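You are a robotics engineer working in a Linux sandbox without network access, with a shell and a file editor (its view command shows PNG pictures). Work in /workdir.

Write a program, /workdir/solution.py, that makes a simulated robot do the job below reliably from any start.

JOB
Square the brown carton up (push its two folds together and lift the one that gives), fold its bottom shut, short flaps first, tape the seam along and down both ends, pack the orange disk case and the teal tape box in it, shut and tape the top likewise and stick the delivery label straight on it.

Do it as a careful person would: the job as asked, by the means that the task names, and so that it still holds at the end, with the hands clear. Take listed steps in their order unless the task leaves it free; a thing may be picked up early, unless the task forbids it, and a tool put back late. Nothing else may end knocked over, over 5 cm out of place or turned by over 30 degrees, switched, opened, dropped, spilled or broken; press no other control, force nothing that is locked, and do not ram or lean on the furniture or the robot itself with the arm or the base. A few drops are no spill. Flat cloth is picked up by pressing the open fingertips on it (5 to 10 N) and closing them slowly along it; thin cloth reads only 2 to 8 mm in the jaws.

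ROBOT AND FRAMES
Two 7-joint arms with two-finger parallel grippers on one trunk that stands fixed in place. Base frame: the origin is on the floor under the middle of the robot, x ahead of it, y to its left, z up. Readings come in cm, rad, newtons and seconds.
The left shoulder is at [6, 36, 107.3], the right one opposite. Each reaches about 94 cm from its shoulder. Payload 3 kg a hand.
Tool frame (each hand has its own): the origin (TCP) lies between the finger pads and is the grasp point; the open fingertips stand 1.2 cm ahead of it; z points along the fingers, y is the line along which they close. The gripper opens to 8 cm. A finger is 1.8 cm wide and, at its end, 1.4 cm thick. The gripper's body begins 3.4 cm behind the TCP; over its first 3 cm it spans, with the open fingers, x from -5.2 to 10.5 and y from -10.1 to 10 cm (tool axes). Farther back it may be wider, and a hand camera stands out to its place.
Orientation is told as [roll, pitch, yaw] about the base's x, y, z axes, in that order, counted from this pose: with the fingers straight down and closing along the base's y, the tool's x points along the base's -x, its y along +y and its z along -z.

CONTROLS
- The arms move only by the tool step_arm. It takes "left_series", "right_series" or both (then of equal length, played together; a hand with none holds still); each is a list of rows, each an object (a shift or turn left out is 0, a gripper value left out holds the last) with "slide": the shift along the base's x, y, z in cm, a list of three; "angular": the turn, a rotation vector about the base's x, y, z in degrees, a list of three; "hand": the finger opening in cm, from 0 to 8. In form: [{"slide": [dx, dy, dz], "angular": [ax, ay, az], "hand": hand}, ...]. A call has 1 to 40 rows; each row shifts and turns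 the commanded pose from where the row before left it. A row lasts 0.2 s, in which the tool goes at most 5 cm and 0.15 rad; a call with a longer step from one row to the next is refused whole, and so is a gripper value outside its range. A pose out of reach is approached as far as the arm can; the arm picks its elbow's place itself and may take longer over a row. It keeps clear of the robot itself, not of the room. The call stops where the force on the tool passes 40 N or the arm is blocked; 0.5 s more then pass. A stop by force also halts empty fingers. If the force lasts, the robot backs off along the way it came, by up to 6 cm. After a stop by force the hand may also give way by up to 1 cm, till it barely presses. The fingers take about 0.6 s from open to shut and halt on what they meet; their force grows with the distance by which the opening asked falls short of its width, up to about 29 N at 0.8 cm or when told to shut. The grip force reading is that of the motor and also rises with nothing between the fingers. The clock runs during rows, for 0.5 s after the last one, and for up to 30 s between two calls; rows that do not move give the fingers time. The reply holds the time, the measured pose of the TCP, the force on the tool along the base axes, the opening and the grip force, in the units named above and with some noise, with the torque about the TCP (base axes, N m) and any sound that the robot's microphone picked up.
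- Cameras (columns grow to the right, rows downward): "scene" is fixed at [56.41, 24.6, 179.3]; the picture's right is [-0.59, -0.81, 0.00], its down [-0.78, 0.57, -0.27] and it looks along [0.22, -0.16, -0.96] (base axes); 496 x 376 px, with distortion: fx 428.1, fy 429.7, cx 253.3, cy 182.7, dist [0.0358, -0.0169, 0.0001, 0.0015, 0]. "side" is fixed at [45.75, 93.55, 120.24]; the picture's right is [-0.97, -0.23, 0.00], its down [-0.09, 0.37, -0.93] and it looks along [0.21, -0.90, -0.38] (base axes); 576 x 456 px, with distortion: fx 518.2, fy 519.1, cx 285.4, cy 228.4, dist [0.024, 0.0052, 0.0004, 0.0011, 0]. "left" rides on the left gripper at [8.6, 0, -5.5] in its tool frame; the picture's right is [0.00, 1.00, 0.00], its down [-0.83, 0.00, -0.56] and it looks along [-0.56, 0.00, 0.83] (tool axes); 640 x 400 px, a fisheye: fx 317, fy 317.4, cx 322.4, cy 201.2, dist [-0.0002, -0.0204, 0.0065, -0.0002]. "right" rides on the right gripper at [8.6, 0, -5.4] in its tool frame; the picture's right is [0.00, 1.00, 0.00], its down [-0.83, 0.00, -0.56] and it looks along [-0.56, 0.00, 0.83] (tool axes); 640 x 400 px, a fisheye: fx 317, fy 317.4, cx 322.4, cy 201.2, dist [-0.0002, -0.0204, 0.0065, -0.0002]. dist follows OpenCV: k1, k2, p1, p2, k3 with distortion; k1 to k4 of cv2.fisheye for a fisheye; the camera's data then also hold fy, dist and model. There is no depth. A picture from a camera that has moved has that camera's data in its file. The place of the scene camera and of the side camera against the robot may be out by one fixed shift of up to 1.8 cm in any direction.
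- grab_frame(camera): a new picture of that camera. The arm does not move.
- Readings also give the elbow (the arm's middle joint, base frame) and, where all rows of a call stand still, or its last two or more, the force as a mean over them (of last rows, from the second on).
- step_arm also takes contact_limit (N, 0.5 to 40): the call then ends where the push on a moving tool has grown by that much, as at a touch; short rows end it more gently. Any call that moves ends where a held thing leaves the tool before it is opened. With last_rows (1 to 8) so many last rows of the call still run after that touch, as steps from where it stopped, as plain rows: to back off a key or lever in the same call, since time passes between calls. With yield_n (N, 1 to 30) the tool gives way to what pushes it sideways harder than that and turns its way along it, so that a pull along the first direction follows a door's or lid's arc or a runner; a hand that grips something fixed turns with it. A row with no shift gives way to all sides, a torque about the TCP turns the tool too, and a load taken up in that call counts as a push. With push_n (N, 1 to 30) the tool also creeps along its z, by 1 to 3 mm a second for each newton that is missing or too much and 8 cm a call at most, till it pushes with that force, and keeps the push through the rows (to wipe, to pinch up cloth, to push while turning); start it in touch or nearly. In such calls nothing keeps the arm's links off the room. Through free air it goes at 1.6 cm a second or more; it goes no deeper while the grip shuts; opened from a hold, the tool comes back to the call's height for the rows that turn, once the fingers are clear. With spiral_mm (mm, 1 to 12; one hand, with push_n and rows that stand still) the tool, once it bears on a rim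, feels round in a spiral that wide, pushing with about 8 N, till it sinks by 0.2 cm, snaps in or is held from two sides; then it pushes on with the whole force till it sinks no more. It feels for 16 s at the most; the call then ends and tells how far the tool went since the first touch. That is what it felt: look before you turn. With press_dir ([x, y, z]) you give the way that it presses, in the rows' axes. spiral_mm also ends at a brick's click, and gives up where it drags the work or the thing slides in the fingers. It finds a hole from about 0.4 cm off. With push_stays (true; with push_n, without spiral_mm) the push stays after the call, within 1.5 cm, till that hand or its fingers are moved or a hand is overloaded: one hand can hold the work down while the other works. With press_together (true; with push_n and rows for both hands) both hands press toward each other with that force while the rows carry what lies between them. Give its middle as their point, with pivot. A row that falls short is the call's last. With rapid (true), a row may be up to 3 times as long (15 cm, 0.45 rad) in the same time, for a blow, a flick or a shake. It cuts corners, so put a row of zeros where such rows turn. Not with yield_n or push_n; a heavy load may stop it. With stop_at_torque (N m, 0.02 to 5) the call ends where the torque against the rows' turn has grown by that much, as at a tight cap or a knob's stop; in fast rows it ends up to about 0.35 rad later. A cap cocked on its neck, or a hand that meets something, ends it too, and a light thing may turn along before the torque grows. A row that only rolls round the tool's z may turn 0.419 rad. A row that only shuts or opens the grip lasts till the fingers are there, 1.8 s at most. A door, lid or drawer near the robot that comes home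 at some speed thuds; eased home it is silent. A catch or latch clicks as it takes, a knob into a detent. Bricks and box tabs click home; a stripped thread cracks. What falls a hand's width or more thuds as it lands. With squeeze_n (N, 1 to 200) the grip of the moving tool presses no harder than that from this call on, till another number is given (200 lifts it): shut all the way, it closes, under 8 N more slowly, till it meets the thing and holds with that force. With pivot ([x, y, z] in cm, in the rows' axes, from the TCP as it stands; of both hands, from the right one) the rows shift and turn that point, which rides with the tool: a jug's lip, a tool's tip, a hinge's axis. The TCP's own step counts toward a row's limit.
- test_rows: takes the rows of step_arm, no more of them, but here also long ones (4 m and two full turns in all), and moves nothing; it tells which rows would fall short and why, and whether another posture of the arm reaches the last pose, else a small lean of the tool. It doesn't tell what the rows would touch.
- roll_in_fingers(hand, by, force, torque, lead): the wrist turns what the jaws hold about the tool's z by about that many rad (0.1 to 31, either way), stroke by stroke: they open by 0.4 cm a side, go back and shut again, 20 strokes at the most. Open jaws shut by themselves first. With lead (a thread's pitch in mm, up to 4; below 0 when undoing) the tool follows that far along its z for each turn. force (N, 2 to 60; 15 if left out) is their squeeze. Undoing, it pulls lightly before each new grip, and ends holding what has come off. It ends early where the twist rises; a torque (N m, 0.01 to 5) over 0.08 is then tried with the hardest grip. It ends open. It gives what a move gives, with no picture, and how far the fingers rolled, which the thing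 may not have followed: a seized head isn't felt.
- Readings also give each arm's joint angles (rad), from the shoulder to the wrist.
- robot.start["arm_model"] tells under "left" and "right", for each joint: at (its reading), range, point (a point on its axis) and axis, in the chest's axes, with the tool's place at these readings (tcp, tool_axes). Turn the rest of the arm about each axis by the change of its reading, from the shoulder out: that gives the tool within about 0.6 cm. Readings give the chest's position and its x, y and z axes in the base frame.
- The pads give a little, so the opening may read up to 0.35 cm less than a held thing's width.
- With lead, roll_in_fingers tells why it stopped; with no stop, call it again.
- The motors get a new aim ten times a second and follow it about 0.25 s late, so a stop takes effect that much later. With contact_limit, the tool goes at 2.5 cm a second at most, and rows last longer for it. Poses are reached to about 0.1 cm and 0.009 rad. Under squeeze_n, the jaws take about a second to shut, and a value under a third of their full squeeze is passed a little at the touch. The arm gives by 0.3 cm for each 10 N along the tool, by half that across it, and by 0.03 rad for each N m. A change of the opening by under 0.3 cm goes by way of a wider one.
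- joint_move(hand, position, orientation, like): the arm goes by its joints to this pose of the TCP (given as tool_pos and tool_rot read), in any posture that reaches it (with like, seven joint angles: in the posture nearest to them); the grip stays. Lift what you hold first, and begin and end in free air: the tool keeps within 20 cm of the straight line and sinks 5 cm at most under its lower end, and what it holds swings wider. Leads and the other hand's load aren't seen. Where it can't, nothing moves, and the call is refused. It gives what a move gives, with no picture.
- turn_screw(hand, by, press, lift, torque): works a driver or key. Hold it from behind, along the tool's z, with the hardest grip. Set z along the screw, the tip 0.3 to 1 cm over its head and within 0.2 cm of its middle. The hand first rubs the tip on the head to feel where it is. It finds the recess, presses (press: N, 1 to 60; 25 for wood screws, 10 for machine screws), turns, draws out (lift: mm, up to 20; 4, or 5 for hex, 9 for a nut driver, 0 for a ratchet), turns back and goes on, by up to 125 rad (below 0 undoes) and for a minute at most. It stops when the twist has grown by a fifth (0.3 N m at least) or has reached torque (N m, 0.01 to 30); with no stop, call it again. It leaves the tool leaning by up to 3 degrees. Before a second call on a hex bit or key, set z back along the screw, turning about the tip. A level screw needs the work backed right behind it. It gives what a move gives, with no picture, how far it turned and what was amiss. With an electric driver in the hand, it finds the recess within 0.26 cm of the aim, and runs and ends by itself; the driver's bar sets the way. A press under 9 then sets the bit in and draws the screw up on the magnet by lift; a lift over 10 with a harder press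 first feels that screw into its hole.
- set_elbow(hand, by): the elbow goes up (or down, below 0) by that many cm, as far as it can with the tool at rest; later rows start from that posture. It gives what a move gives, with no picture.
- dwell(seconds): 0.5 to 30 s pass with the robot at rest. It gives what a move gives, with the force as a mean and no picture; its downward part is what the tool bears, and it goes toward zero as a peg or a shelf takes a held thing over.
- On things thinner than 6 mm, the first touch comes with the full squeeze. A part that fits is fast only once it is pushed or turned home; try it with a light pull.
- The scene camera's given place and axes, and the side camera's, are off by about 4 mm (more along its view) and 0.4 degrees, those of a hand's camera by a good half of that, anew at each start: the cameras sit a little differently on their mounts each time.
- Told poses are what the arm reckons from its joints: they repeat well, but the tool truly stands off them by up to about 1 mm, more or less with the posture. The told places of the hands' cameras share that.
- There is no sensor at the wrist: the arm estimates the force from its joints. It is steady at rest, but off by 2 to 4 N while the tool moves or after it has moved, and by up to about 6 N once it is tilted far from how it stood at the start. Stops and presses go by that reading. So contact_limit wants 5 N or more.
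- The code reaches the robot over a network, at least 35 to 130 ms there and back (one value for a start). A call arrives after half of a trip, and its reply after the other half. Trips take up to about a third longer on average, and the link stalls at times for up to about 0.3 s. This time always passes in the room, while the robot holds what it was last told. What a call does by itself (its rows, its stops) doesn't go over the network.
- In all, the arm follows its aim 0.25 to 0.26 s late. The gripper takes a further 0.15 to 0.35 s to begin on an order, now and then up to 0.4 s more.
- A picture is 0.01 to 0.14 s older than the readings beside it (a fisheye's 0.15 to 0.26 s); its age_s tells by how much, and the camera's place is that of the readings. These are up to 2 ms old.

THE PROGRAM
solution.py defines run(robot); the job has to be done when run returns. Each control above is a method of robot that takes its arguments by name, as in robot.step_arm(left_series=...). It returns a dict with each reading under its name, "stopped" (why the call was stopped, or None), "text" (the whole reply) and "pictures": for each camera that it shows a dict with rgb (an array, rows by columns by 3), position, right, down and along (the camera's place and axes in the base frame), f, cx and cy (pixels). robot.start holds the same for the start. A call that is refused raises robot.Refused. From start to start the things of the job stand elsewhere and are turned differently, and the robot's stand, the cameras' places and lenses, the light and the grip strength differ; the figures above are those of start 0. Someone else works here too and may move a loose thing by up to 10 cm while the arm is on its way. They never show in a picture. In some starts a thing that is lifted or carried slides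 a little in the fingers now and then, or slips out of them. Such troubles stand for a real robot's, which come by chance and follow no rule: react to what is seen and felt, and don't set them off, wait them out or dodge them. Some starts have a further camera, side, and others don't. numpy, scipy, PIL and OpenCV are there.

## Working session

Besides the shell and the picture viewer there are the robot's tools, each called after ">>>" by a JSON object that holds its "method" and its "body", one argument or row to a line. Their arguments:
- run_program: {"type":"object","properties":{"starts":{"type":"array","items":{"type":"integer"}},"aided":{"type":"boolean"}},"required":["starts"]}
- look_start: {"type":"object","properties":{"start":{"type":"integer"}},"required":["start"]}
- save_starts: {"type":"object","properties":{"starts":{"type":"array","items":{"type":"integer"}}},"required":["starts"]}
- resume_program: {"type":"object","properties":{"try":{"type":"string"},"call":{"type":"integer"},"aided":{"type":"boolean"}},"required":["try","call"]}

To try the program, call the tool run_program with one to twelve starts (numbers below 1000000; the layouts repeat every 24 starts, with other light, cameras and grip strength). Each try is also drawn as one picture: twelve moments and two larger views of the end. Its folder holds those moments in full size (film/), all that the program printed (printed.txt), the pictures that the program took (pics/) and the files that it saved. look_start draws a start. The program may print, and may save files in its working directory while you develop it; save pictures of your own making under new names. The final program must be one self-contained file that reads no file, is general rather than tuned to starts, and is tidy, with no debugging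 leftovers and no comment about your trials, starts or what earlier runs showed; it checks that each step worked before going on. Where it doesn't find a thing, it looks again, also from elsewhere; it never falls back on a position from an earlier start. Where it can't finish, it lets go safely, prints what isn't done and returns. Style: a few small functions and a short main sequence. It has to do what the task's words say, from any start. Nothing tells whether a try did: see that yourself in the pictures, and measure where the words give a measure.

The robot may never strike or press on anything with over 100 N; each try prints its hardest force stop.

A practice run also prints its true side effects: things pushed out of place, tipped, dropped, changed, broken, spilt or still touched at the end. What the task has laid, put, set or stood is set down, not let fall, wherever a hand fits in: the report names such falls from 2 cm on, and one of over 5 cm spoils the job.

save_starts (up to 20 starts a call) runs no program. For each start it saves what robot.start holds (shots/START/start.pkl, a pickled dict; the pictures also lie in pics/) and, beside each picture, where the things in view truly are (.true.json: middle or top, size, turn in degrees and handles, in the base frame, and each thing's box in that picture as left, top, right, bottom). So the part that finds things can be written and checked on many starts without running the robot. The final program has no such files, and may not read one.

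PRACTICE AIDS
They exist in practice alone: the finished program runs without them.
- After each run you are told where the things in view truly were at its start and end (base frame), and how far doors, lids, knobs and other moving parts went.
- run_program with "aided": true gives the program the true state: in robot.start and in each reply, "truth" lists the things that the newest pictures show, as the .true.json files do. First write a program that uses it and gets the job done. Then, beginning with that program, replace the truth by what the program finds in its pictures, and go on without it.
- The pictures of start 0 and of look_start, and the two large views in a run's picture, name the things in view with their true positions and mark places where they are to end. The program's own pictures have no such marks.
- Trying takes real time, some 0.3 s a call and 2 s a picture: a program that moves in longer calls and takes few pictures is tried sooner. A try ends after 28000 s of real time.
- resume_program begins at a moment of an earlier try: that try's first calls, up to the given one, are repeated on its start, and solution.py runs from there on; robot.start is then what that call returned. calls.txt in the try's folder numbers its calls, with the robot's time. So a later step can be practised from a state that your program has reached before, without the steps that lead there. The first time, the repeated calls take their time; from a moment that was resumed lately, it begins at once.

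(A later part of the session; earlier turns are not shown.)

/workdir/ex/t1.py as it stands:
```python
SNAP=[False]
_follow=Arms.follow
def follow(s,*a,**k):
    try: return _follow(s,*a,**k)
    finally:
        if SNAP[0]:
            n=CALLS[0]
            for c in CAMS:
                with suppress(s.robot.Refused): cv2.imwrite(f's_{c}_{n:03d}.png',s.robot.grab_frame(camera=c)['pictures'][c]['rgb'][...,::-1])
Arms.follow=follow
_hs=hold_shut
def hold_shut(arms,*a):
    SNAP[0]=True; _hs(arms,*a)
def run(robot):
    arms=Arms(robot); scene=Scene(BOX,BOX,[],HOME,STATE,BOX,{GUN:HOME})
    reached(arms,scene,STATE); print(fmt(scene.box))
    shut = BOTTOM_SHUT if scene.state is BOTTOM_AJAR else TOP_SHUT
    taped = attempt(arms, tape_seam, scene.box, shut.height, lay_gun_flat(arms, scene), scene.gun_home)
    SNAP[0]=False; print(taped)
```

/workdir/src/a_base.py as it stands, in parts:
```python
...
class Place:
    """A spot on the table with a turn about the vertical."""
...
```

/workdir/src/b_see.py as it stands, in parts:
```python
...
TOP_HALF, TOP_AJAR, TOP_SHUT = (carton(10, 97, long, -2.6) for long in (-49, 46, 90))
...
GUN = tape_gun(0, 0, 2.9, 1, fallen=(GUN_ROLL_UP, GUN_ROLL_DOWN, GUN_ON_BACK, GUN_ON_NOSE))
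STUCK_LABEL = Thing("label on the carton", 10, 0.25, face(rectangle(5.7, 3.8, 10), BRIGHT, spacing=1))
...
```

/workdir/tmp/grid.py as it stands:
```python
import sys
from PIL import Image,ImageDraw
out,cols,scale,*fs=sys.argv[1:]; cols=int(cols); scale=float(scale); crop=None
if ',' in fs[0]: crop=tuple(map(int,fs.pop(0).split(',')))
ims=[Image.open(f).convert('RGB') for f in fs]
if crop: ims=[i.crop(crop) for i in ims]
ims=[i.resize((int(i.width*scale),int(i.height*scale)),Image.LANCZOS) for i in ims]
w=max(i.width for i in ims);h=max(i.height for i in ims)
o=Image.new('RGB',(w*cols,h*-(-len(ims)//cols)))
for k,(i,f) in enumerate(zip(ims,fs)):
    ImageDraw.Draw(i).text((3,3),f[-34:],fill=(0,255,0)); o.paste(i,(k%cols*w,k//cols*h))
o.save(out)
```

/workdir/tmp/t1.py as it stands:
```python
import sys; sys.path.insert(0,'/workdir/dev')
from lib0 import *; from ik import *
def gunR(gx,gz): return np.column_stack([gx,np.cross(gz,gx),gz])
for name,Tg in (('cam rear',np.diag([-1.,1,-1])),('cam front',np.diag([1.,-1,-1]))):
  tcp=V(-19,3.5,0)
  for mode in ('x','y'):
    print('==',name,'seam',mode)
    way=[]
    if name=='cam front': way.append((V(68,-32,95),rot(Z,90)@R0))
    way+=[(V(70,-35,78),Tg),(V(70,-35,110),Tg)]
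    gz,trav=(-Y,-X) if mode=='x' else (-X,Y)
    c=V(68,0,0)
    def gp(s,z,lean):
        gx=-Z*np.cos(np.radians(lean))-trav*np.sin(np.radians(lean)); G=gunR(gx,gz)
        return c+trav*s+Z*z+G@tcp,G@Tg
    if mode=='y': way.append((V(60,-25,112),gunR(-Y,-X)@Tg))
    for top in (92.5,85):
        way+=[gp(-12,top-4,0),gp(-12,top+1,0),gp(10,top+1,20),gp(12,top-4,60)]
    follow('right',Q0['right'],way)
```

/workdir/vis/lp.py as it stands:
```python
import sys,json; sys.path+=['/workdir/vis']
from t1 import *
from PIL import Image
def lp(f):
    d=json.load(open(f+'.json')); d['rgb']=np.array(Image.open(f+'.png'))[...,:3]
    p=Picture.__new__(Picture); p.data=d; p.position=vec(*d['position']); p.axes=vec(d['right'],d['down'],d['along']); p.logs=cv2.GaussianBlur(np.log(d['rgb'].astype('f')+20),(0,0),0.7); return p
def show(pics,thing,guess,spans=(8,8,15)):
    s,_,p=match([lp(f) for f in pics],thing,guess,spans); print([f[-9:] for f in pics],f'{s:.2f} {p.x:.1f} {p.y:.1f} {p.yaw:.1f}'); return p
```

```bash
cd /workdir; cat src/a_base.py; cat src/b_see.py
```

```text
"""Make up, tape, pack and label a carton with two arms.

Lengths are in cm and angles in degrees. A side is +1 (left) or -1 (right).
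"""
from contextlib import suppress
from dataclasses import dataclass

import cv2
import numpy as np
from scipy.ndimage import maximum_filter
from scipy.spatial.transform import Rotation

LEFT, RIGHT = 1, -1
NAMES = {LEFT: "left", RIGHT: "right"}
X, Y, Z = np.eye(3)
TABLE = 75.0
DOWN = np.diag([-1.0, 1.0, -1.0])

# Points of the shut fingertips in the tool frame: the middle and the two edges.
TIP, TIP_CAMERA_SIDE, TIP_FAR_SIDE = np.array([[0, 0, 1.2], [0.9, 0, 1.2], [-0.9, 0, 1.2]])


class Failed(Exception):
    """A step did not do what it should."""


# ---------------------------------------------------------------- geometry

def vec(*values):
    return np.array(values, float)


def sin(angle):
    return np.sin(np.radians(angle))


def cos(angle):
    return np.cos(np.radians(angle))


def rot(axis, angle):
    return Rotation.from_rotvec(axis * np.radians(angle)).as_matrix()


def wrap(angle, period):
    return (angle + period / 2) % period - period / 2


def hand(twist=0, left=0, ahead=0):
    """Fingers down, twisted about the vertical, then swung to point to the left and ahead."""
    return rot(Y, -ahead) @ rot(X, left) @ rot(Z, twist) @ DOWN


@dataclass
class Place:
    """A spot on the table with a turn about the vertical."""
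    x: float
    y: float
    yaw: float = 0.0

    def point(self, offset):
        return vec(self.x, self.y, TABLE) + rot(Z, self.yaw) @ offset

    def pose(self, offset, axes, opening=None, tip=np.zeros(3)):
        """The waypoint that puts the tool's point `tip` at `offset`, all told in this place's frame."""
        return self.point(offset - axes @ tip), rot(Z, self.yaw) @ axes, opening

    def shifted(self, offset):
        return Place(*self.point(offset)[:2], self.yaw)

    def near(self, other, shift, turn):
        return np.hypot(self.x - other.x, self.y - other.y) < shift and abs(self.yaw - other.yaw) < turn

    def toward(self, other, share):
        return Place(*((1 - share) * a + share * b for a, b in zip(vars(self).values(), vars(other).values())))


def swing_twist(side, axes):
    """An orientation as three angles (rad) that can be blended without winding the wrist past its stop."""
    normal = np.cross(-Z, axes[:, 2])
    swing = normal * np.arctan2(np.linalg.norm(normal), -axes[2, 2]) / max(np.linalg.norm(normal), 1e-12)
    rest = Rotation.from_rotvec(-swing).as_matrix() @ axes @ DOWN
    middle = np.radians(-40 * side)
    return vec(*swing[:2], wrap(np.arctan2(rest[1, 0], rest[0, 0]) - middle, 2 * np.pi) + middle)


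def blend(side, start, end, count):
    """`count` even steps from one waypoint to the next."""
    a, b = swing_twist(side, start[1]), swing_twist(side, end[1])
    for share in np.arange(1, count + 1) / count:
        angles = a + (b - a) * share
        turn = Rotation.from_rotvec(angles * [1, 1, 0]) * Rotation.from_rotvec(angles * Z)
        yield start[0] + (end[0] - start[0]) * share, turn.as_matrix() @ DOWN, end[2]


def row(start, end):
    turn = Rotation.from_matrix(end[1] @ start[1].T).as_rotvec(degrees=True)
    grip = {} if end[2] is None else {"hand": float(end[2])}
    return {"slide": (end[0] - start[0]).tolist(), "angular": turn.tolist(), **grip}


# ---------------------------------------------------------------- motion

class Arms:
    """Moves the hands through waypoints: (position, axes, opening or None)."""

    def __init__(self, robot):
        self.robot, self.readings, self.heard = robot, robot.start, ""
        self.aim = {side: self.measured(side) for side in NAMES}
        self.homes = {}  # for each hand that holds something, the pose in which it can let go

    def read(self, side, name):
        return np.array(self.readings[f"{NAMES[side]}_{name}"], float)

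    def measured(self, side):
        axes = Rotation.from_euler("xyz", self.read(side, "tool_rot")).as_matrix() @ DOWN
        return self.read(side, "tool_pos"), axes, None

    def call(self, name, **arguments):
        reply = getattr(self.robot, name)(**arguments)
        self.readings = {**self.readings, **reply}
        self.heard += f" {reply.get('heard') or ''}"
        return reply

    def shifted(self, side, shift, opening=None):
        return self.aim[side][0] + shift, self.aim[side][1], opening

    def follow(self, ways, step=4.0, turn=7.0, **options):
        """Play {side: waypoints} in rows of at most `step` and `turn`; tell whether a touch ended it."""
        paths = {side: [self.aim[side]] for side in ways}
        for ends in zip(*ways.values()):
            count = 1
            for side, end in zip(ways, ends):
                probe = [paths[side][-1], *blend(side, paths[side][-1], end, 6)]
                for piece in map(row, probe, probe[1:]):
                    size = max(np.linalg.norm(piece["slide"]) / step, np.linalg.norm(piece["angular"]) / turn)
                    count = max(count, int(np.ceil(6 * size - 1e-3)))
            for side, end in zip(ways, ends):
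                paths[side] += blend(side, paths[side][-1], end, count)
        for first in range(0, len(paths[side]) - 1, 40):
            parts = {side: path[first:first + 41] for side, path in paths.items()}
            series = {f"{NAMES[side]}_series": list(map(row, part, part[1:])) for side, part in parts.items()}
            stopped = self.call("step_arm", **series, **options)["stopped"]
            astray = any(np.linalg.norm(self.measured(side)[0] - part[-1][0]) > 2 for side, part in parts.items())
            self.aim.update({side: part[-1] for side, part in parts.items()})
            if stopped or astray:
                self.aim = {side: self.measured(side) for side in NAMES}
            if stopped and "contact_limit" in options:
                return True
            if stopped or astray:
                raise Failed(stopped or "a hand fell short of its pose")
        return False

    def move(self, side, *waypoints, **options):
        return self.follow({side: waypoints}, **options)

    def both(self, pose, *steps, **options):
        """Move both hands through pose(side, *step)."""
        return self.follow({side: [pose(side, *step) for step in steps] for side in NAMES}, **options)

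    def settle(self, *sides):
        """Let hands that touch nothing come to rest, and reckon on from where they are."""
        self.call("dwell", seconds=0.5)
        self.aim.update({side: self.measured(side) for side in sides})

    def grip(self, side, force):
        """Shut the fingers, and tell the width of what they hold."""
        self.move(side, self.shifted(side, 0, 0), squeeze_n=force)
        return self.read(side, "opening")

    def release(self, side, opening):
        self.homes.pop(side, None)
        self.move(side, self.shifted(side, 0, opening))

    def holds(self, side):
        return side in self.homes and self.read(side, "opening") > 0.15


def make_room(arms, side, place):
    """Take one hand aside so that the other can work at the place."""
    arms.move(side, Place(52, side * max(30, side * place.y + 32)).pose(Z * 34, hand()))


# ---------------------------------------------------------------- what things look like

# How the logarithms of red, green and blue change across an edge, going into a thing.
PLAIN, BRIGHT, CARD, ORANGE = vec((0, 0, 0), (1, 1, 1), (-8, -4, 12), (8, -8, 0))
TEAL, RED, AMBER = vec((-4, 2, 2), (3, -6, 3), (3, 1, -4))


def face(corners, outline, ridge=None, spacing=1.5):
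    """Probes along the edges of a face (corners anticlockwise), or along a thin line (two corners).

    An edge has the contrast `ridge` where the next face is in view too, and `outline` where it is not.
    """
    corners, solid = vec(*corners), len(corners) > 2
    normal = np.cross(corners[1] - corners[0], corners[2] - corners[1]) if solid else Z
    probes = []
    for a, b in zip(corners, np.roll(corners, -1, 0)):
        count = int(np.ceil(np.linalg.norm(b - a) / spacing))
        probes += [(a + (b - a) * (k + 0.5) / count, b - a, normal, outline, outline if ridge is None else ridge,
                    [solid] * 3) for k in range(count)]
    return probes


def rectangle(x, y, z):
    """Corners of a level rectangle; x and y are each a range or a half width."""
    (x0, x1), (y0, y1) = (span if np.ndim(span) else (-span, span) for span in (x, y))
    return [(x0, y0, z), (x1, y0, z), (x1, y1, z), (x0, y1, z)]


def block(x, y, bottom, top, outline, lid=None, spacing=1.5):
    """Probes of a block. `lid` gives the two contrasts of its top face where they are not those of its walls."""
    low, high = rectangle(x, y, bottom), rectangle(x, y, top)
    walls = (face([low[k - 1], low[k], high[k], high[k - 1]], outline, PLAIN, spacing) for k in range(4))
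    return sum(walls, face(high, *(lid or (outline, PLAIN)), spacing))


def flat_carton():
    probes = face([(-12.3, -18, 1.1), (12.3, -18, 1.1), (12.3, 3, 1.1), (12.1, 17.9, 0.55), (-12.1, 17.9, 0.55),
                   (-12.3, 3, 1.1)], CARD)
    for end in (1, -1):
        probes += face([(5 * end, 2.7, 1.05), (12 * end, 2.7, 1.05)], -3 * BRIGHT, spacing=1)
        probes += face([(4.8 * end, 2, 1.1), (4.8 * end, -17, 1.1)], -6 * BRIGHT, spacing=3)
        probes += face([(4.4 * end, 4, 1), (4.4 * end, 17, 0.6)], -6 * BRIGHT, spacing=3)
    return probes


def carton_faces(top, short, long, skew):
    """The walls and upper flaps of a standing carton that is `top` high when shut, the flaps folded by these angles."""
    faces = [rectangle(10.6, 2.4, top)] if long == 90 else []
    for turn in (0, 90, 180, 270):
        away, half, hinge, angle = (10.8, 7.75, top - 0.6, short) if turn % 180 else (7.8, 10.6, top - 0.2, long)
        profile = [(away, 0), *[(away, hinge)] * (angle != 0), (away - 7.6 * sin(angle), hinge + 7.6 * cos(angle))]
        faces += [vec((-half, *a), (half, *a), (half, *b), (-half, *b)) @ rot(Z, turn)
                  for a, b in zip(profile, profile[1:])]
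    return vec(*faces) @ vec(X, Y + X * sin(skew), Z)


@dataclass
class Grasp:
    point: np.ndarray
    width: float
    force: float
    tilt: float = 0  # what makes a fallen thing drop onto its next side


@dataclass(eq=False)
class Thing:
    """A thing is seen where its probes score at least `least`."""
    name: str
    height: float
    least: float
    probes: list
    turn: float = 45  # how far either way its yaw is searched
    faces: np.ndarray = None  # may hide parts of it
    fallen: tuple = ()  # the other ways in which it can come to rest
    tint: tuple = None  # weighs the logarithms of its colour against those of card to more than 1
    grasp: Grasp = None


def carton(top, short, long, skew=0, lying=False):
    faces = carton_faces(top, short, long, skew)
    if lying:
        faces = (faces - 12.4 * Z) @ vec(Y, Z, X) + 7.85 * Z
    return Thing("carton", top, 0.38, sum((face(corners, PLAIN) for corners in faces), []), faces=faces)


def boxed_item(name, size, colour, tint, top_face, sticker, sticker_colour):
    """A small coloured box with a sticker on top. It may fall onto that, onto a side or onto an end."""
    def lying(x, y, z, top=colour):
        probes = block(x / 2, y / 2, 0, z, colour, (top, BRIGHT))
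        return Thing(name, z, 0.37, probes, 90, grasp=Grasp(Z * (z - 0.6), min(x, y), 25, -45))

    width, length, height = size
    item = lying(*size, top_face)
    item.probes += face(rectangle(*sticker, height), sticker_colour, spacing=1)
    item.fallen, item.tint = (lying(*size), lying(length, height, width), lying(width, height, length)), tint
    return item


def tape_gun(roll, slope, height, grip_at, tilt=0, fallen=()):
    """The gun about the middle of its tape roll, turned about the handle and sloped."""
    hub = vec(8.3, 2.6, 0)
    probes = block((-10.6, 2.3), 1.1, -1.5, 1.5, RED) + face(rectangle((-10.6, 2.3), 1.1, -1.5)[::-1], RED, PLAIN)
    for up in (1, -1):  # a plate hides half of the underside
        for radius, *contrasts in ((3.8, RED), (5, AMBER, PLAIN)):
            rim = [hub + (radius * cos(a), radius * sin(a) * up, 2.55 * up) for a in range(0, 360, 20)]
            probes += [probe for probe in face(rim, *contrasts, spacing=2) if up > 0 or probe[0][1] > 4]
    axes = rot(Y, -slope) @ rot(X, roll)
    origin = vec(*-axes[:2] @ hub, height)
    probes = [(origin + axes @ point, axes @ along, axes @ normal, *rest) for point, along, normal, *rest in probes]
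    grasp = Grasp(origin + axes @ X * grip_at + 0.2 * Z, 3.4 if roll % 180 else 2.2, 200, tilt)
    return Thing("tape gun", height, 0.25, probes, 180, fallen=fallen, grasp=grasp)


def finger_pads():
    """The dark pads of the open fingers in the tool frame: their edges at the tip and against the bright metal."""
    outline = (3.97, -1.47), (4.98, -0.5), (4.98, 0.95), (3.97, 0.95)
    pads = (face([(0.83, side * y, z) for y, z in outline[::side]], -BRIGHT, spacing=0.25) for side in NAMES)
    return [probe for pad in pads for probe in pad if abs(probe[0][1]) > 4]


FLAT = Thing("carton", 1.1, 0.17, flat_carton(), 60)
TUBE, STOOD = carton(17.4, 0, 0, lying=True), carton(17.4, 0, 0)
BOTTOM_HALF, BOTTOM_AJAR, BOTTOM_SHUT = (carton(17.4, 97, long, 2.6) for long in (0, 49, 90))
OPEN, SPREAD = carton(10, 0, 0, -2.6), carton(10, -23, -49, -2.6)
TOP_HALF, TOP_AJAR, TOP_SHUT = (carton(10, 97, long, -2.6) for long in (-49, 46, 90))
CASE = boxed_item("orange disk case", (5.5, 10.5, 3.4), ORANGE, (5, -5, 0), PLAIN, (2.35, 2.6), (-3, 0, 3))
TAPE_BOX = boxed_item("teal tape box", (5.6, 8, 2.4), TEAL, (-1.8, 1.8, 0), TEAL, (2.4, 2), (4, 0, 0))
LABEL = Thing("delivery label", 7.5, 0.25, block((-3.3, 8.3), 6, 0, 7.4, (-3, -3, 3), spacing=3)
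              + face(rectangle(5.7, 3.8, 7.5), BRIGHT, spacing=1), 60)
GUN_ROLL_UP, GUN_ROLL_DOWN = tape_gun(90, 7.5, 2.5, -2.7, -50), tape_gun(270, 19, 4.5, -2.7, 50)
GUN_ON_BACK, GUN_ON_NOSE = tape_gun(180, 0, 2.9, -2.7, 75), tape_gun(270, -48, 13, -8, 50)
GUN = tape_gun(0, 0, 2.9, 1, fallen=(GUN_ROLL_UP, GUN_ROLL_DOWN, GUN_ON_BACK, GUN_ON_NOSE))
STUCK_LABEL = Thing("label on the carton", 10, 0.25, face(rectangle(5.7, 3.8, 10), BRIGHT, spacing=1))
FINGER_PADS = Thing("finger pads", 0, 0.4, finger_pads())


# ---------------------------------------------------------------- seeing

def lattice(*axes):
    return np.stack(np.meshgrid(*axes, indexing="ij"), -1)


def dot(a, b):
    return np.einsum("...k,...k->...", a, b)


class Picture:
    """A hand camera's picture. The open fingers in it tell how the camera sits on its mount."""

    def __init__(self, arms, side):
        self.data = arms.call("grab_frame", camera=NAMES[side])["pictures"][NAMES[side]]
        self.position = vec(*self.data["position"])
        self.axes = vec(self.data["right"], self.data["down"], self.data["along"])
        self.logs = cv2.GaussianBlur(np.log(self.data["rgb"].astype("f") + 20), (0, 0), 0.7)
        tcp, axes, _ = arms.measured(side)
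        seen = tcp
        for step, reach in ((0.15, 0.2), (0.04, 0.1), (0.015, 0.06)):
            origins = seen + step * lattice(*[range(-6, 7)] * 3).reshape(-1, 3)
            scores = agreement([self], FINGER_PADS, origins, axes, reach)
            seen = origins[np.argmax(scores)]
        if scores.max() > FINGER_PADS.least:
            self.position += tcp - seen

    def colours(self, rays):
        """The logarithms of the colours seen along rays that are told in the camera's axes."""
        x, y, z = np.moveaxis(rays, -1, 0)
        radius = np.hypot(x, y) + 1e-6
        angle = np.arctan2(radius, z)
        scale = angle * np.polyval(np.float32([*self.data["dist"][::-1], 1]), angle * angle) / radius
        column, line = self.data["cx"] + self.data["f"] * x * scale, self.data["cy"] + self.data["fy"] * y * scale
        return cv2.remap(self.logs, column.astype("f"), line.astype("f"), cv2.INTER_LINEAR, None, cv2.BORDER_REPLICATE)

    def colours_at(self, place, offsets):
        return self.colours((place.point(0 * Z) + offsets @ rot(Z, place.yaw).T - self.position) @ self.axes.T)


def hidden(points, faces, eye):
    """Which of the points lie behind one of the faces."""
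    spans = np.broadcast_arrays(faces[:, 1] - faces[:, 0], faces[:, 3] - faces[:, 0], (eye - points)[:, None])
    u, v, depth = np.moveaxis(dot(np.linalg.inv(np.stack(spans, -1)), (eye - faces[:, 0])[:, None]), -1, 0)
    return ((abs(u - 0.5) < 0.5) & (abs(v - 0.5) < 0.5) & (depth < 0.992)).any(1)


def agreement(pictures, thing, origins, axes, reach):
    """How well (up to 1) the pictures show the thing's edges, to within `reach`, for each origin."""
    total = count = 0
    for picture in pictures:
        probes = np.float32(thing.probes)[::2 if reach >= 1 else 1]
        if thing.faces is not None:
            probes = probes[~hidden(probes[:, 0], thing.faces, (picture.position - origins.mean(0)) @ axes)]
        point, along, normal, outline, ridge, solid = np.moveaxis(probes, 1, 0)
        turn = (picture.axes @ axes).T.astype("f")
        rays = ((origins - picture.position) @ picture.axes.T).astype("f")[:, None] + point @ turn
        across = np.cross(along @ turn, rays)
        across *= reach / np.sqrt(dot(across, across))[..., None]
        step = picture.colours(rays + across * solid) - picture.colours(rays - across)
        if thing.faces is not None:
            value, count = 6 * np.sqrt(dot(step, step)), count + len(probes)
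        else:
            on_outline = dot(rays, np.cross(normal, along) @ turn) < 0
            contrast = np.where(on_outline[..., None], outline, ridge) * (dot(rays, normal @ turn) < 0)[..., None]
            value, count = dot(step, contrast), count + contrast.any(2).sum(1)
        total += (value / (1 + abs(value))).sum(1)
    return total / count


def best_places(pictures, thing, middle, spans, steps, reach):
    """The best few (score, place) on a grid of x, y and yaw."""
    xs, ys, yaws = (value + step * np.arange(-round(span / step), round(span / step) + 1)
                    for value, span, step in zip(vars(middle).values(), spans, steps))
    origins = lattice(xs, ys, TABLE).reshape(-1, 3)
    scores = vec(*[agreement(pictures, thing, origins, rot(Z, yaw), reach) for yaw in yaws])
    scores = scores.reshape(len(yaws), len(xs), len(ys))
    peaks = sorted(np.argwhere(scores == maximum_filter(scores, 3)), key=lambda peak: -scores[tuple(peak)])
    return [(scores[k, i, j], Place(xs[i], ys[j], yaws[k])) for k, i, j in peaks[:5]]


def match(pictures, thing, guess, spans):
    """The (score, thing, place) that fits the pictures best within `spans` of x, y and yaw from the guess."""
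    unit, found = vec(1, 1, 60 / max(np.hypot(*probe[0][:2]) for probe in thing.probes)), []
    for _, place in best_places(pictures, thing, guess, spans, 1.2 * unit, 1):
        for step, count, reach in ((0.4, 4, 0.5), (0.17, 2, 0.3), (0.06, 2, 0.25)):
            score, place = best_places(pictures, thing, place, count * step * unit, step * unit, reach)[0]
        found.append((score, thing, place))
    return best(found)


def best(matches):
    return max(matches, key=lambda result: result[0])


def table_edge(picture):
    """The x at which the dark floor gives way to the bright table."""
    xs = np.arange(44, 64, 0.2)
    red = np.median(picture.colours_at(Place(0, 0), lattice(xs, np.arange(40), 0)[:, :, 0])[..., 0], 1)
    return xs[2 + np.argmax(red[4:] - red[:-4])]


def take_pictures(arms, spot, *views):
    """Look at a spot with one hand or both; a view is (side, twist, height)."""
    ways = {}
    for side, twist, height in views:
        pose = Place(spot.x, spot.y, twist).pose(vec(3 - 0.6 * height, 0, height), hand(0, 0, 8), 8)
        ways[side] = [arms.shifted(side, Z * np.clip(pose[0][2] - arms.aim[side][0][2], 0, 8)), pose]
    with suppress(Failed):
        arms.follow(ways)
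    arms.settle(*ways)
    return [Picture(arms, side) for side in ways]


def look(arms, thing, spot, turn=0):
    """Close pictures of a spot. With `turn`, those of the smaller things are taken from farther out."""
    if thing.name == "carton":
        return take_pictures(arms, spot, (LEFT, -54, 34), (RIGHT, 54, 34))
    make_room(arms, LEFT if thing is GUN else RIGHT, spot)
    if thing is GUN:
        return sum((take_pictures(arms, spot.shifted(-4 * X), (RIGHT, twist + turn, 25)) for twist in (50, 0)), [])
    return take_pictures(arms, spot, (LEFT, -20 - turn, 28) if thing is LABEL else (LEFT, -turn, 22))


def last_look(arms, side, thing, place):
    """Make sure from close by that nobody has moved the thing since it was found."""
    arms.settle(side)
    score, _, seen = match([Picture(arms, side)], thing, place, (12, 12, 0))
    if score < thing.least / 2 or not seen.near(place, 1.5, 10):
        raise Failed(f"the {thing.name} has moved")


def tape_runs_down(arms, box, top, side):
    """Whether tape shows down the near end (to the left hand) or the far end (to the right hand)."""
    def pose(height):
        if side == LEFT:
            return box.pose(vec(-15, 0, top + height), hand(), 8)
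        return box.pose(vec(12, -4, top + height), hand(150, 0, 20), 8)

    make_room(arms, -side, box)
    arms.move(side, pose(14), pose(5))
    arms.settle(side)
    picture = Picture(arms, side)
    arms.move(side, pose(14))
    wall = lattice(-10.85 * side, np.arange(-6, 6.1, 0.5), top - np.arange(1, 3.3, 0.2))[0]
    hue = dot(picture.colours_at(box, wall), vec(1, 0, -1))
    return min(abs(np.median(hue[9:16], 0) - np.median(hue[[0, 1, 2, -3, -2, -1]], 0))) > 0.1


def lies_inside(arms, item, box):
    """Whether the item's colour shows in the open carton."""
    make_room(arms, RIGHT, box)
    picture, = take_pictures(arms, Place(box.x + 7, box.y), (LEFT, 0, 24))
    floor = lattice(np.arange(-9, 9, 0.25), np.arange(-6, 6, 0.25), 3)[:, :, 0]
    hue = dot(picture.colours_at(box, floor), item.tint)
    return np.percentile(hue, 98) - np.median(hue) > 1


def overview(arms, ahead=0, aside=0):
    """Pictures of the whole table from both hands."""
    arms.follow({side: [Place(46 + ahead, 27 * side - 4 + aside).pose(Z * 38, hand(0, 0, 8), 8)] for side in NAMES})
    arms.settle(*NAMES)
    return [Picture(arms, side) for side in NAMES]


def search(pictures, thing):
    return match(pictures, thing, Place(75, -2), (25, 64, thing.turn))


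def find(arms, *guesses):
    """Tell which of the (thing, place) guesses is true, and just where. If none is, search the table anew."""
    turn = 0
    for shift in ((0, 0), (20, -12), (20, 12), (0, -12), (0, 12)):
        pictures = look(arms, *guesses[0], turn)
        matches = [match(pictures, thing, place, (12, 12, thing.turn)) for thing, place in guesses]
        score, thing, place = matches[0] if matches[0][0] > best(matches)[0] - 0.04 else best(matches)
        if score < thing.least:
            pictures, turn = overview(arms, *shift), 50 - turn
            score, thing, place = best(matches + [search(pictures, other) for other, _ in guesses])
        elif place.near(guesses[0][1], 6, 360):
            return thing, place
        if score > 0.6 * thing.least:
            guesses = [(other, place) for other, _ in guesses]
    raise Failed(f"the {thing.name} is not to be seen")
```

```bash
cd /workdir/vis; ls ../runs/089_start102/pics | tail -30; tail -12 ../runs/089_start102/printed.txt; sed -n 505,545p ../runs/089_start102/calls.txt | cut -c1-200; python3 -c "
from lp import *
show(['/workdir/runs/089_start102/pics/584_left'], TOP_SHUT, Place(65.5,-32), (12,12,45))
"
```

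```text
539_right.json
539_right.png
544_left.json
544_left.png
549_right.json
549_right.png
554_left.json
554_left.png
557_left.json
557_left.png
558_right.json
558_right.png
566_left.json
566_left.png
567_right.json
567_right.png
572_left.json
572_left.png
577_right.json
577_right.png
584_left.json
584_left.png
620_left.json
620_left.png
621_right.json
621_right.png
624_left.json
624_left.png
625_right.json
625_right.png
put_in: stopped in row 12 (left hand): the held thing left the tool; the commanded pose is now the measured one
tape_seam: stopped in row 1 (right hand): the held thing left the tool; the commanded pose is now the measured one
tape_seam: the tape did not catch
Stopped: the label sits askew. Not done: stick the label on.
505 1194.9 s grab_frame
506 1203.8 s step_arm
507 1205.2 s step_arm
508 1212.3 s step_arm
509 1214.4 s step_arm
510 1216.4 s step_arm
511 1222.0 s step_arm
512 1223.1 s dwell
513 1223.2 s grab_frame
514 1223.4 s grab_frame
515 1228.6 s step_arm
516 1231.8 s step_arm
517 1233.0 s dwell
518 1233.1 s grab_frame
519 1236.8 s step_arm
520 1241.5 s step_arm
521 1242.5 s set_elbow
522 1243.6 s dwell
523 1243.7 s grab_frame
524 1245.8 s step_arm
525 1248.0 s step_arm
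526 1250.0 s step_arm
527 1251.2 s step_arm
528 1256.3 s step_arm
529 1257.3 s step_arm
530 1257.4 s grab_frame
531 1260.7 s step_arm
532 1264.5 s step_arm
533 1266.7 s step_arm
534 1268.5 s step_arm
535 1271.7 s step_arm
536 1275.8 s step_arm
537 1277.7 s step_arm
538 1280.4 s step_arm
539 1281.4 s step_arm
540 1284.1 s step_arm
541 1285.1 s step_arm
542 1287.7 s step_arm
543 1288.8 s step_arm
544 1291.4 s step_arm
545 1292.4 s step_arm
['/584_left'] 0.41 64.4 -31.9 -1.5
```

```bash
cd /workdir/vis; python3 -c "
from lp import *
P='/workdir/runs/089_start102/pics/'
for pair in (['557_left','558_right'],['566_left','567_right'],['620_left','621_right'],['624_left','625_right']):
    show([P+f for f in pair], TOP_SHUT, Place(65.5,-32), (12,22,45))
for g in (Place(65.5,-32),Place(65,-31,0),Place(66,-32.5,1)):
    show([P+'584_left'], TOP_SHUT, g, (12,12,45))
show([P+'624_left',P+'625_right'], STUCK_LABEL, Place(65.5,-32), (6,6,45))
"; ls ../runs/089_start102; cd ..; python3 tmp/grid.py tmp/o.png 2 1 runs/089_start102/pics/{577_right,584_left,624_left,625_right}.png
```

```text
['/557_left', '558_right'] 0.35 73.8 -50.7 8.8
['/566_left', '567_right'] 0.49 65.1 -31.8 0.0
['/620_left', '621_right'] 0.52 65.0 -31.8 0.5
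['/624_left', '625_right'] 0.52 65.1 -31.8 0.2
['/584_left'] 0.41 64.4 -31.9 -1.5
['/584_left'] 0.41 64.3 -31.7 -0.0
['/584_left'] 0.40 65.0 -32.2 8.1
['/624_left', '625_right'] 0.38 66.0 -35.9 8.8
calls.txt
film
film.png
pics
printed.txt
solution.py
```

View /workdir/tmp/o.png

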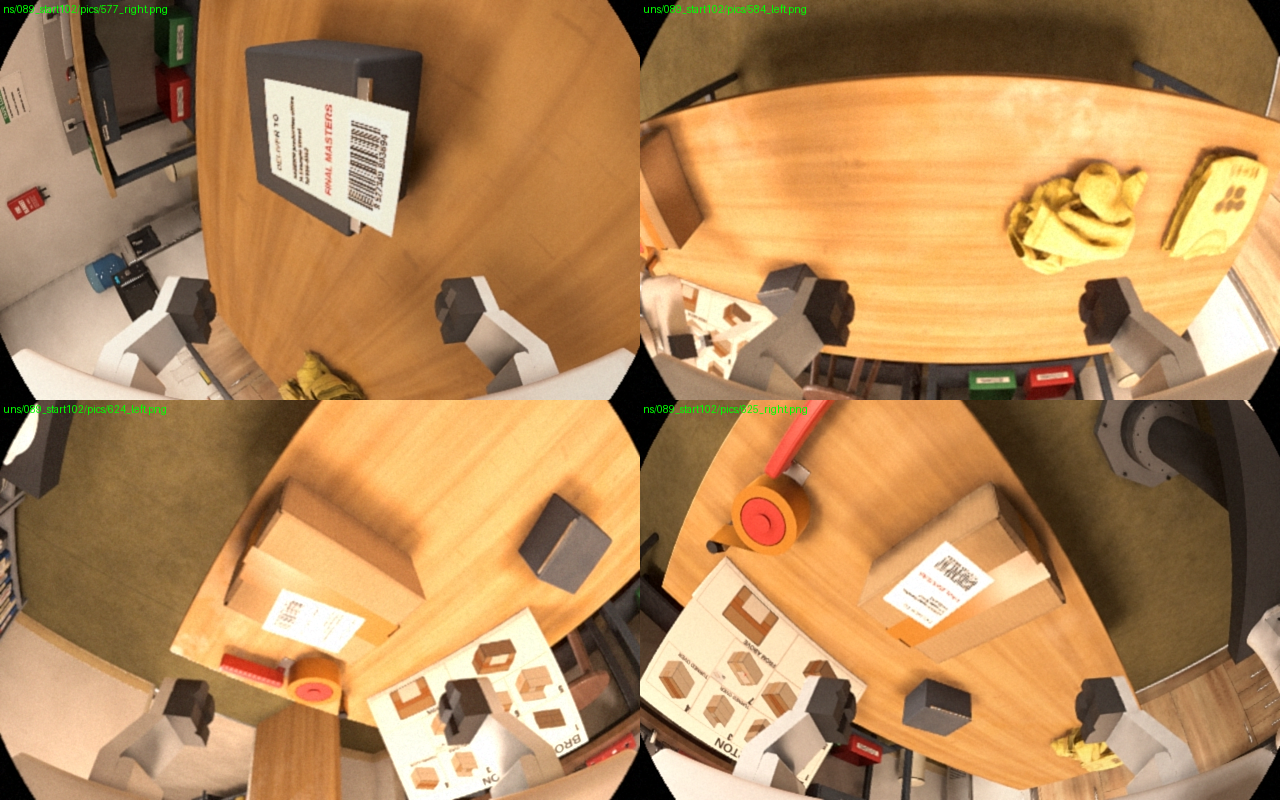

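```bash
cd /workdir/vis; python3 -c "
from lp import *
P='/workdir/runs/089_start102/pics/'
p=show([P+f for f in ['566_left','567_right']], TOP_SHUT, Place(65,-31.5), (12,12,45))
show([P+'584_left'], TOP_SHUT, p, (12,12,45))
"; cd ..; cat runs/089_start99/printed.txt; tail -45 runs/089_start99/calls.txt; cat tmp/ed.py; cat build.sh fin.sh; ls runs/089_start99/pics | grep png | tail -20
```

```text
['/566_left', '567_right'] 0.49 65.1 -31.8 0.0
['/584_left'] 0.40 65.4 -32.5 10.6
put_in: stopped in row 10 (left hand): the held thing left the tool; the commanded pose is now the measured one
tape_seam: the tape did not catch
take_gun: a hand fell short of its pose
take_gun: a hand fell short of its pose
take_gun: a hand fell short of its pose
take_gun: a hand fell short of its pose
take_gun: a hand fell short of its pose
take_gun: a hand fell short of its pose
Stopped: the tape gun is not back in its place. Not done: tape the top, stick the label on.
361 832.4 s step_arm
362 833.5 s step_arm
363 834.5 s step_arm
364 835.3 s step_arm
365 838.6 s step_arm
366 839.6 s dwell
367 839.7 s grab_frame
368 842.1 s step_arm
369 843.2 s dwell
370 843.2 s grab_frame
371 851.4 s step_arm
372 852.5 s step_arm
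373 853.5 s step_arm
374 854.3 s step_arm
375 855.2 s step_arm
376 856.3 s dwell
377 856.3 s grab_frame
378 857.2 s step_arm
379 858.2 s dwell
380 858.3 s grab_frame
381 868.7 s step_arm
382 869.6 s step_arm
383 870.6 s step_arm
384 871.4 s step_arm
385 874.7 s step_arm
386 875.8 s dwell
387 875.9 s grab_frame
388 878.3 s step_arm
389 879.3 s dwell
390 879.4 s grab_frame
391 889.1 s step_arm
392 890.1 s step_arm
393 891.1 s step_arm
394 891.8 s step_arm
395 892.7 s step_arm
396 893.8 s dwell
397 893.8 s grab_frame
398 894.6 s step_arm
399 895.7 s dwell
400 895.8 s grab_frame
401 904.8 s step_arm
402 905.8 s step_arm
403 906.7 s step_arm
404 907.7 s step_arm
405 908.7 s step_arm
def sub(f,a,b):
    f='/workdir/src/'+{'a':'a_base','b':'b_see','c':'c_steps','d':'d_main','z':'z_dev'}.get(f,f)+'.py'
    s=open(f).read(); assert s.count(a)==1,(f,a,s.count(a)); open(f,'w').write(s.replace(a,b))
import re
def repl(f,name,new):
    f='/workdir/src/'+{'a':'a_base','b':'b_see','c':'c_steps','d':'d_main','z':'z_dev'}[f]+'.py'; s=open(f).read()
    m=re.search(rf'^def {name}\(.*?(?=^\n\n\S|\Z)',s,re.S|re.M); new=new.lstrip('\n')
    open(f,'w').write(s[:m.start()]+new+s[m.end()+(0 if new else 2):])
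cat src/a_base.py src/b_see.py src/c_steps.py src/d_main.py src/z_dev.py $1 > solution.py
cat src/a_base.py src/b_see.py src/c_steps.py src/d_main.py > solution.py
awk 'length>120{print "long:",FNR}' solution.py; python3 -m pyflakes solution.py 2>/dev/null; python3 -c "import solution"; wc -l solution.py
338_right.png
346_left.png
347_right.png
351_right.png
355_right.png
358_right.png
385_right.png
388_right.png
393_right.png
396_right.png
403_right.png
406_right.png
413_right.png
417_right.png
424_right.png
427_right.png
434_right.png
437_right.png
445_right.png
448_right.png
```

```bash
cd /workdir; python3 tmp/grid.py tmp/o.png 2 1 runs/089_start99/pics/{355_right,358_right,385_right,388_right}.png; sed -n 300,345p runs/089_start99/calls.txt | tr '\n' ';'; cd vis;  python3 -c "
from lp import *
P='/workdir/runs/089_start99/pics/'
for pair in (['355_right','358_right'],['385_right','388_right'],['393_right','396_right']):
    show([P+f for f in pair], GUN, Place(88,-49), (12,12,180))
"; cat ../src/z_dev.py | head -60
```

```text
300 701.6 s step_arm;301 705.3 s step_arm;302 706.4 s dwell;303 706.4 s grab_frame;304 706.5 s grab_frame;305 710.4 s step_arm;306 713.3 s step_arm;307 714.4 s dwell;308 714.5 s grab_frame;309 717.6 s step_arm;310 718.7 s dwell;311 718.8 s grab_frame;312 728.3 s step_arm;313 729.3 s dwell;314 729.4 s grab_frame;315 732.4 s step_arm;316 733.8 s step_arm;317 735.2 s step_arm;318 736.9 s step_arm;319 740.1 s step_arm;320 741.5 s step_arm;321 742.6 s step_arm;322 744.0 s step_arm;323 745.6 s step_arm;324 747.4 s step_arm;325 752.3 s step_arm;326 754.7 s step_arm;327 757.4 s step_arm;328 760.8 s step_arm;329 763.2 s step_arm;330 764.2 s step_arm;331 766.7 s step_arm;332 773.3 s step_arm;333 774.9 s step_arm;334 776.8 s step_arm;335 778.0 s step_arm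;336 780.2 s step_arm;337 782.7 s step_arm;338 785.1 s step_arm;339 786.2 s dwell;340 786.2 s grab_frame;341 788.7 s step_arm;342 789.7 s dwell;343 789.8 s grab_frame;344 799.6 s step_arm;345 802.1 s step_arm;['355_right', '358_right'] 0.55 86.4 -48.8 5.4
['385_right', '388_right'] 0.57 92.5 -48.3 5.3
['393_right', '396_right'] 0.59 92.6 -48.2 5.1


# ================================================================ DEV
import pickle, sys, traceback
KEY={id(v):k for k,v in list(globals().items()) if isinstance(v,Thing)}
KEY.update({id(p):KEY[id(t)][:4]+n for t in (CASE,TAPE_BOX) for p,n in zip(t.fallen,('_back','_side','_end'))})
L_,W_,TH=21.0,15.0,0.35
def tdict(t):
    t=t or []
    if isinstance(t,dict): t=t.get('things',t)
    return {x['name']:x for x in t}
def fit_truth(T,th0):
    th=None
    for k,sg in (('left',0),('right',0),('back',1)):
        t=T.get(f'brown carton {k} wall')
        if t: th=180-t['now'] if sg else t['now']
    known=th is not None
    if th is None: th=th0
    d=vec(cos(th),0,sin(th)); m=vec(sin(th),0,-cos(th))
    P={'front':(vec(0,0,0),-Z,L_),'right':(vec(L_/2,0,0)+d*W_/2,m,W_),'back':(d*W_,Z,L_),'left':(vec(-L_/2,0,0)+d*W_/2,-m,W_)}; a=[];bb=[];fl={}
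    if 'brown carton' in T: a.append(vec(0,0,-TH/2)); bb.append(T['brown carton']['centre'])
    for k,(c,m,wd) in P.items():
        t=T.get(f'brown carton {k} wall')
        if t: a.append(c+m*TH/2); bb.append(t['centre'])
        for e,sg in (('bottom',-1),('top',1)):
            t=T.get(f'brown carton {k} {e} flap')
            if t:
                hp=c+m*TH/2+Y*sg*(4.8 if wd==L_ else 4.4); fl[k,e]=t['now']
                a+= [hp,hp+3.8*(Y*sg*cos(t['now'])-m*sin(t['now']))]; bb+=[t['pivot'],t['centre']]
    a=np.array(a);bb=np.array(bb,float); assert len(a)>=4
    R=Rotation.align_vectors(bb-bb.mean(0),a-a.mean(0))[0].as_matrix()
    return bb.mean(0)-R@a.mean(0)+R@(P['back'][0]/2),R,th if known else np.nan,fl
PICS=[]; COUNT=[0]
def from_truth(T,thing,guess):
    t=T.get('red tape gun' if thing.name=='tape gun' else thing.name)
    if thing.name=='carton':
        mid,C,th,fl=fit_truth(T,2 if thing is FLAT else 90); yaw=np.degrees(np.arctan2(C[1,0],C[0,0]))
        if thing in (FLAT,TUBE): yaw=np.degrees(np.arctan2(C[1,1],C[0,1]))
        yaw=guess.yaw+wrap(yaw-guess.yaw,180)
        note=f"z {mid[2]-75:.2f} th {th:.1f} "+' '.join(f"{k[0].replace('back','K')[0]}{k[1][0]}={v:.0f}" for k,v in sorted(fl.items(),key=lambda q:q[0][::-1]) if abs(v)>1.5)
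        return Place(mid[0],mid[1],yaw),note
    x,y,z=t['centre']; note=f"z {z-75:.1f}"
    if thing is GUN: return Place(*Place(x,y,t['yaw']).point(vec(3.7,1.3,0))[:2],t['yaw']),note
    if thing is LABEL: return Place(x,y,t['yaw']+90),note
    return Place(x,y,guess.yaw+wrap(t['yaw']-guess.yaw,180)),note
def fmt(p): return f'{p.x:.1f} {p.y:.1f} {p.yaw:.0f}'
_init=Picture.__init__
def init(s,arms,side):
    _init(s,arms,side); s.T=tdict(arms.readings.get('truth')); s.cam=NAMES[side]; s.arms=arms; s.tool=arms.measured(side); PICS[:]=[s]
Picture.__init__=init
_match=match; LAST=[None,None]
def match(pics,thing,guess,spans):
    score,_,place=_match(pics,thing,guess,spans); T={}; arms=pics[0].arms; true=None; note=''
    new=LAST[0] is not pics
    if new:
        for p in pics: T.update(p.T)
        if T and thing.name=='carton' and spans[0]<20: T.update(tdict(arms.call('grab_frame',camera='scene').get('truth')))
        LAST[:]=pics,T; COUNT[0]+=1
    T=LAST[1]; key=KEY.get(id(thing),'IN')
    if T:
```

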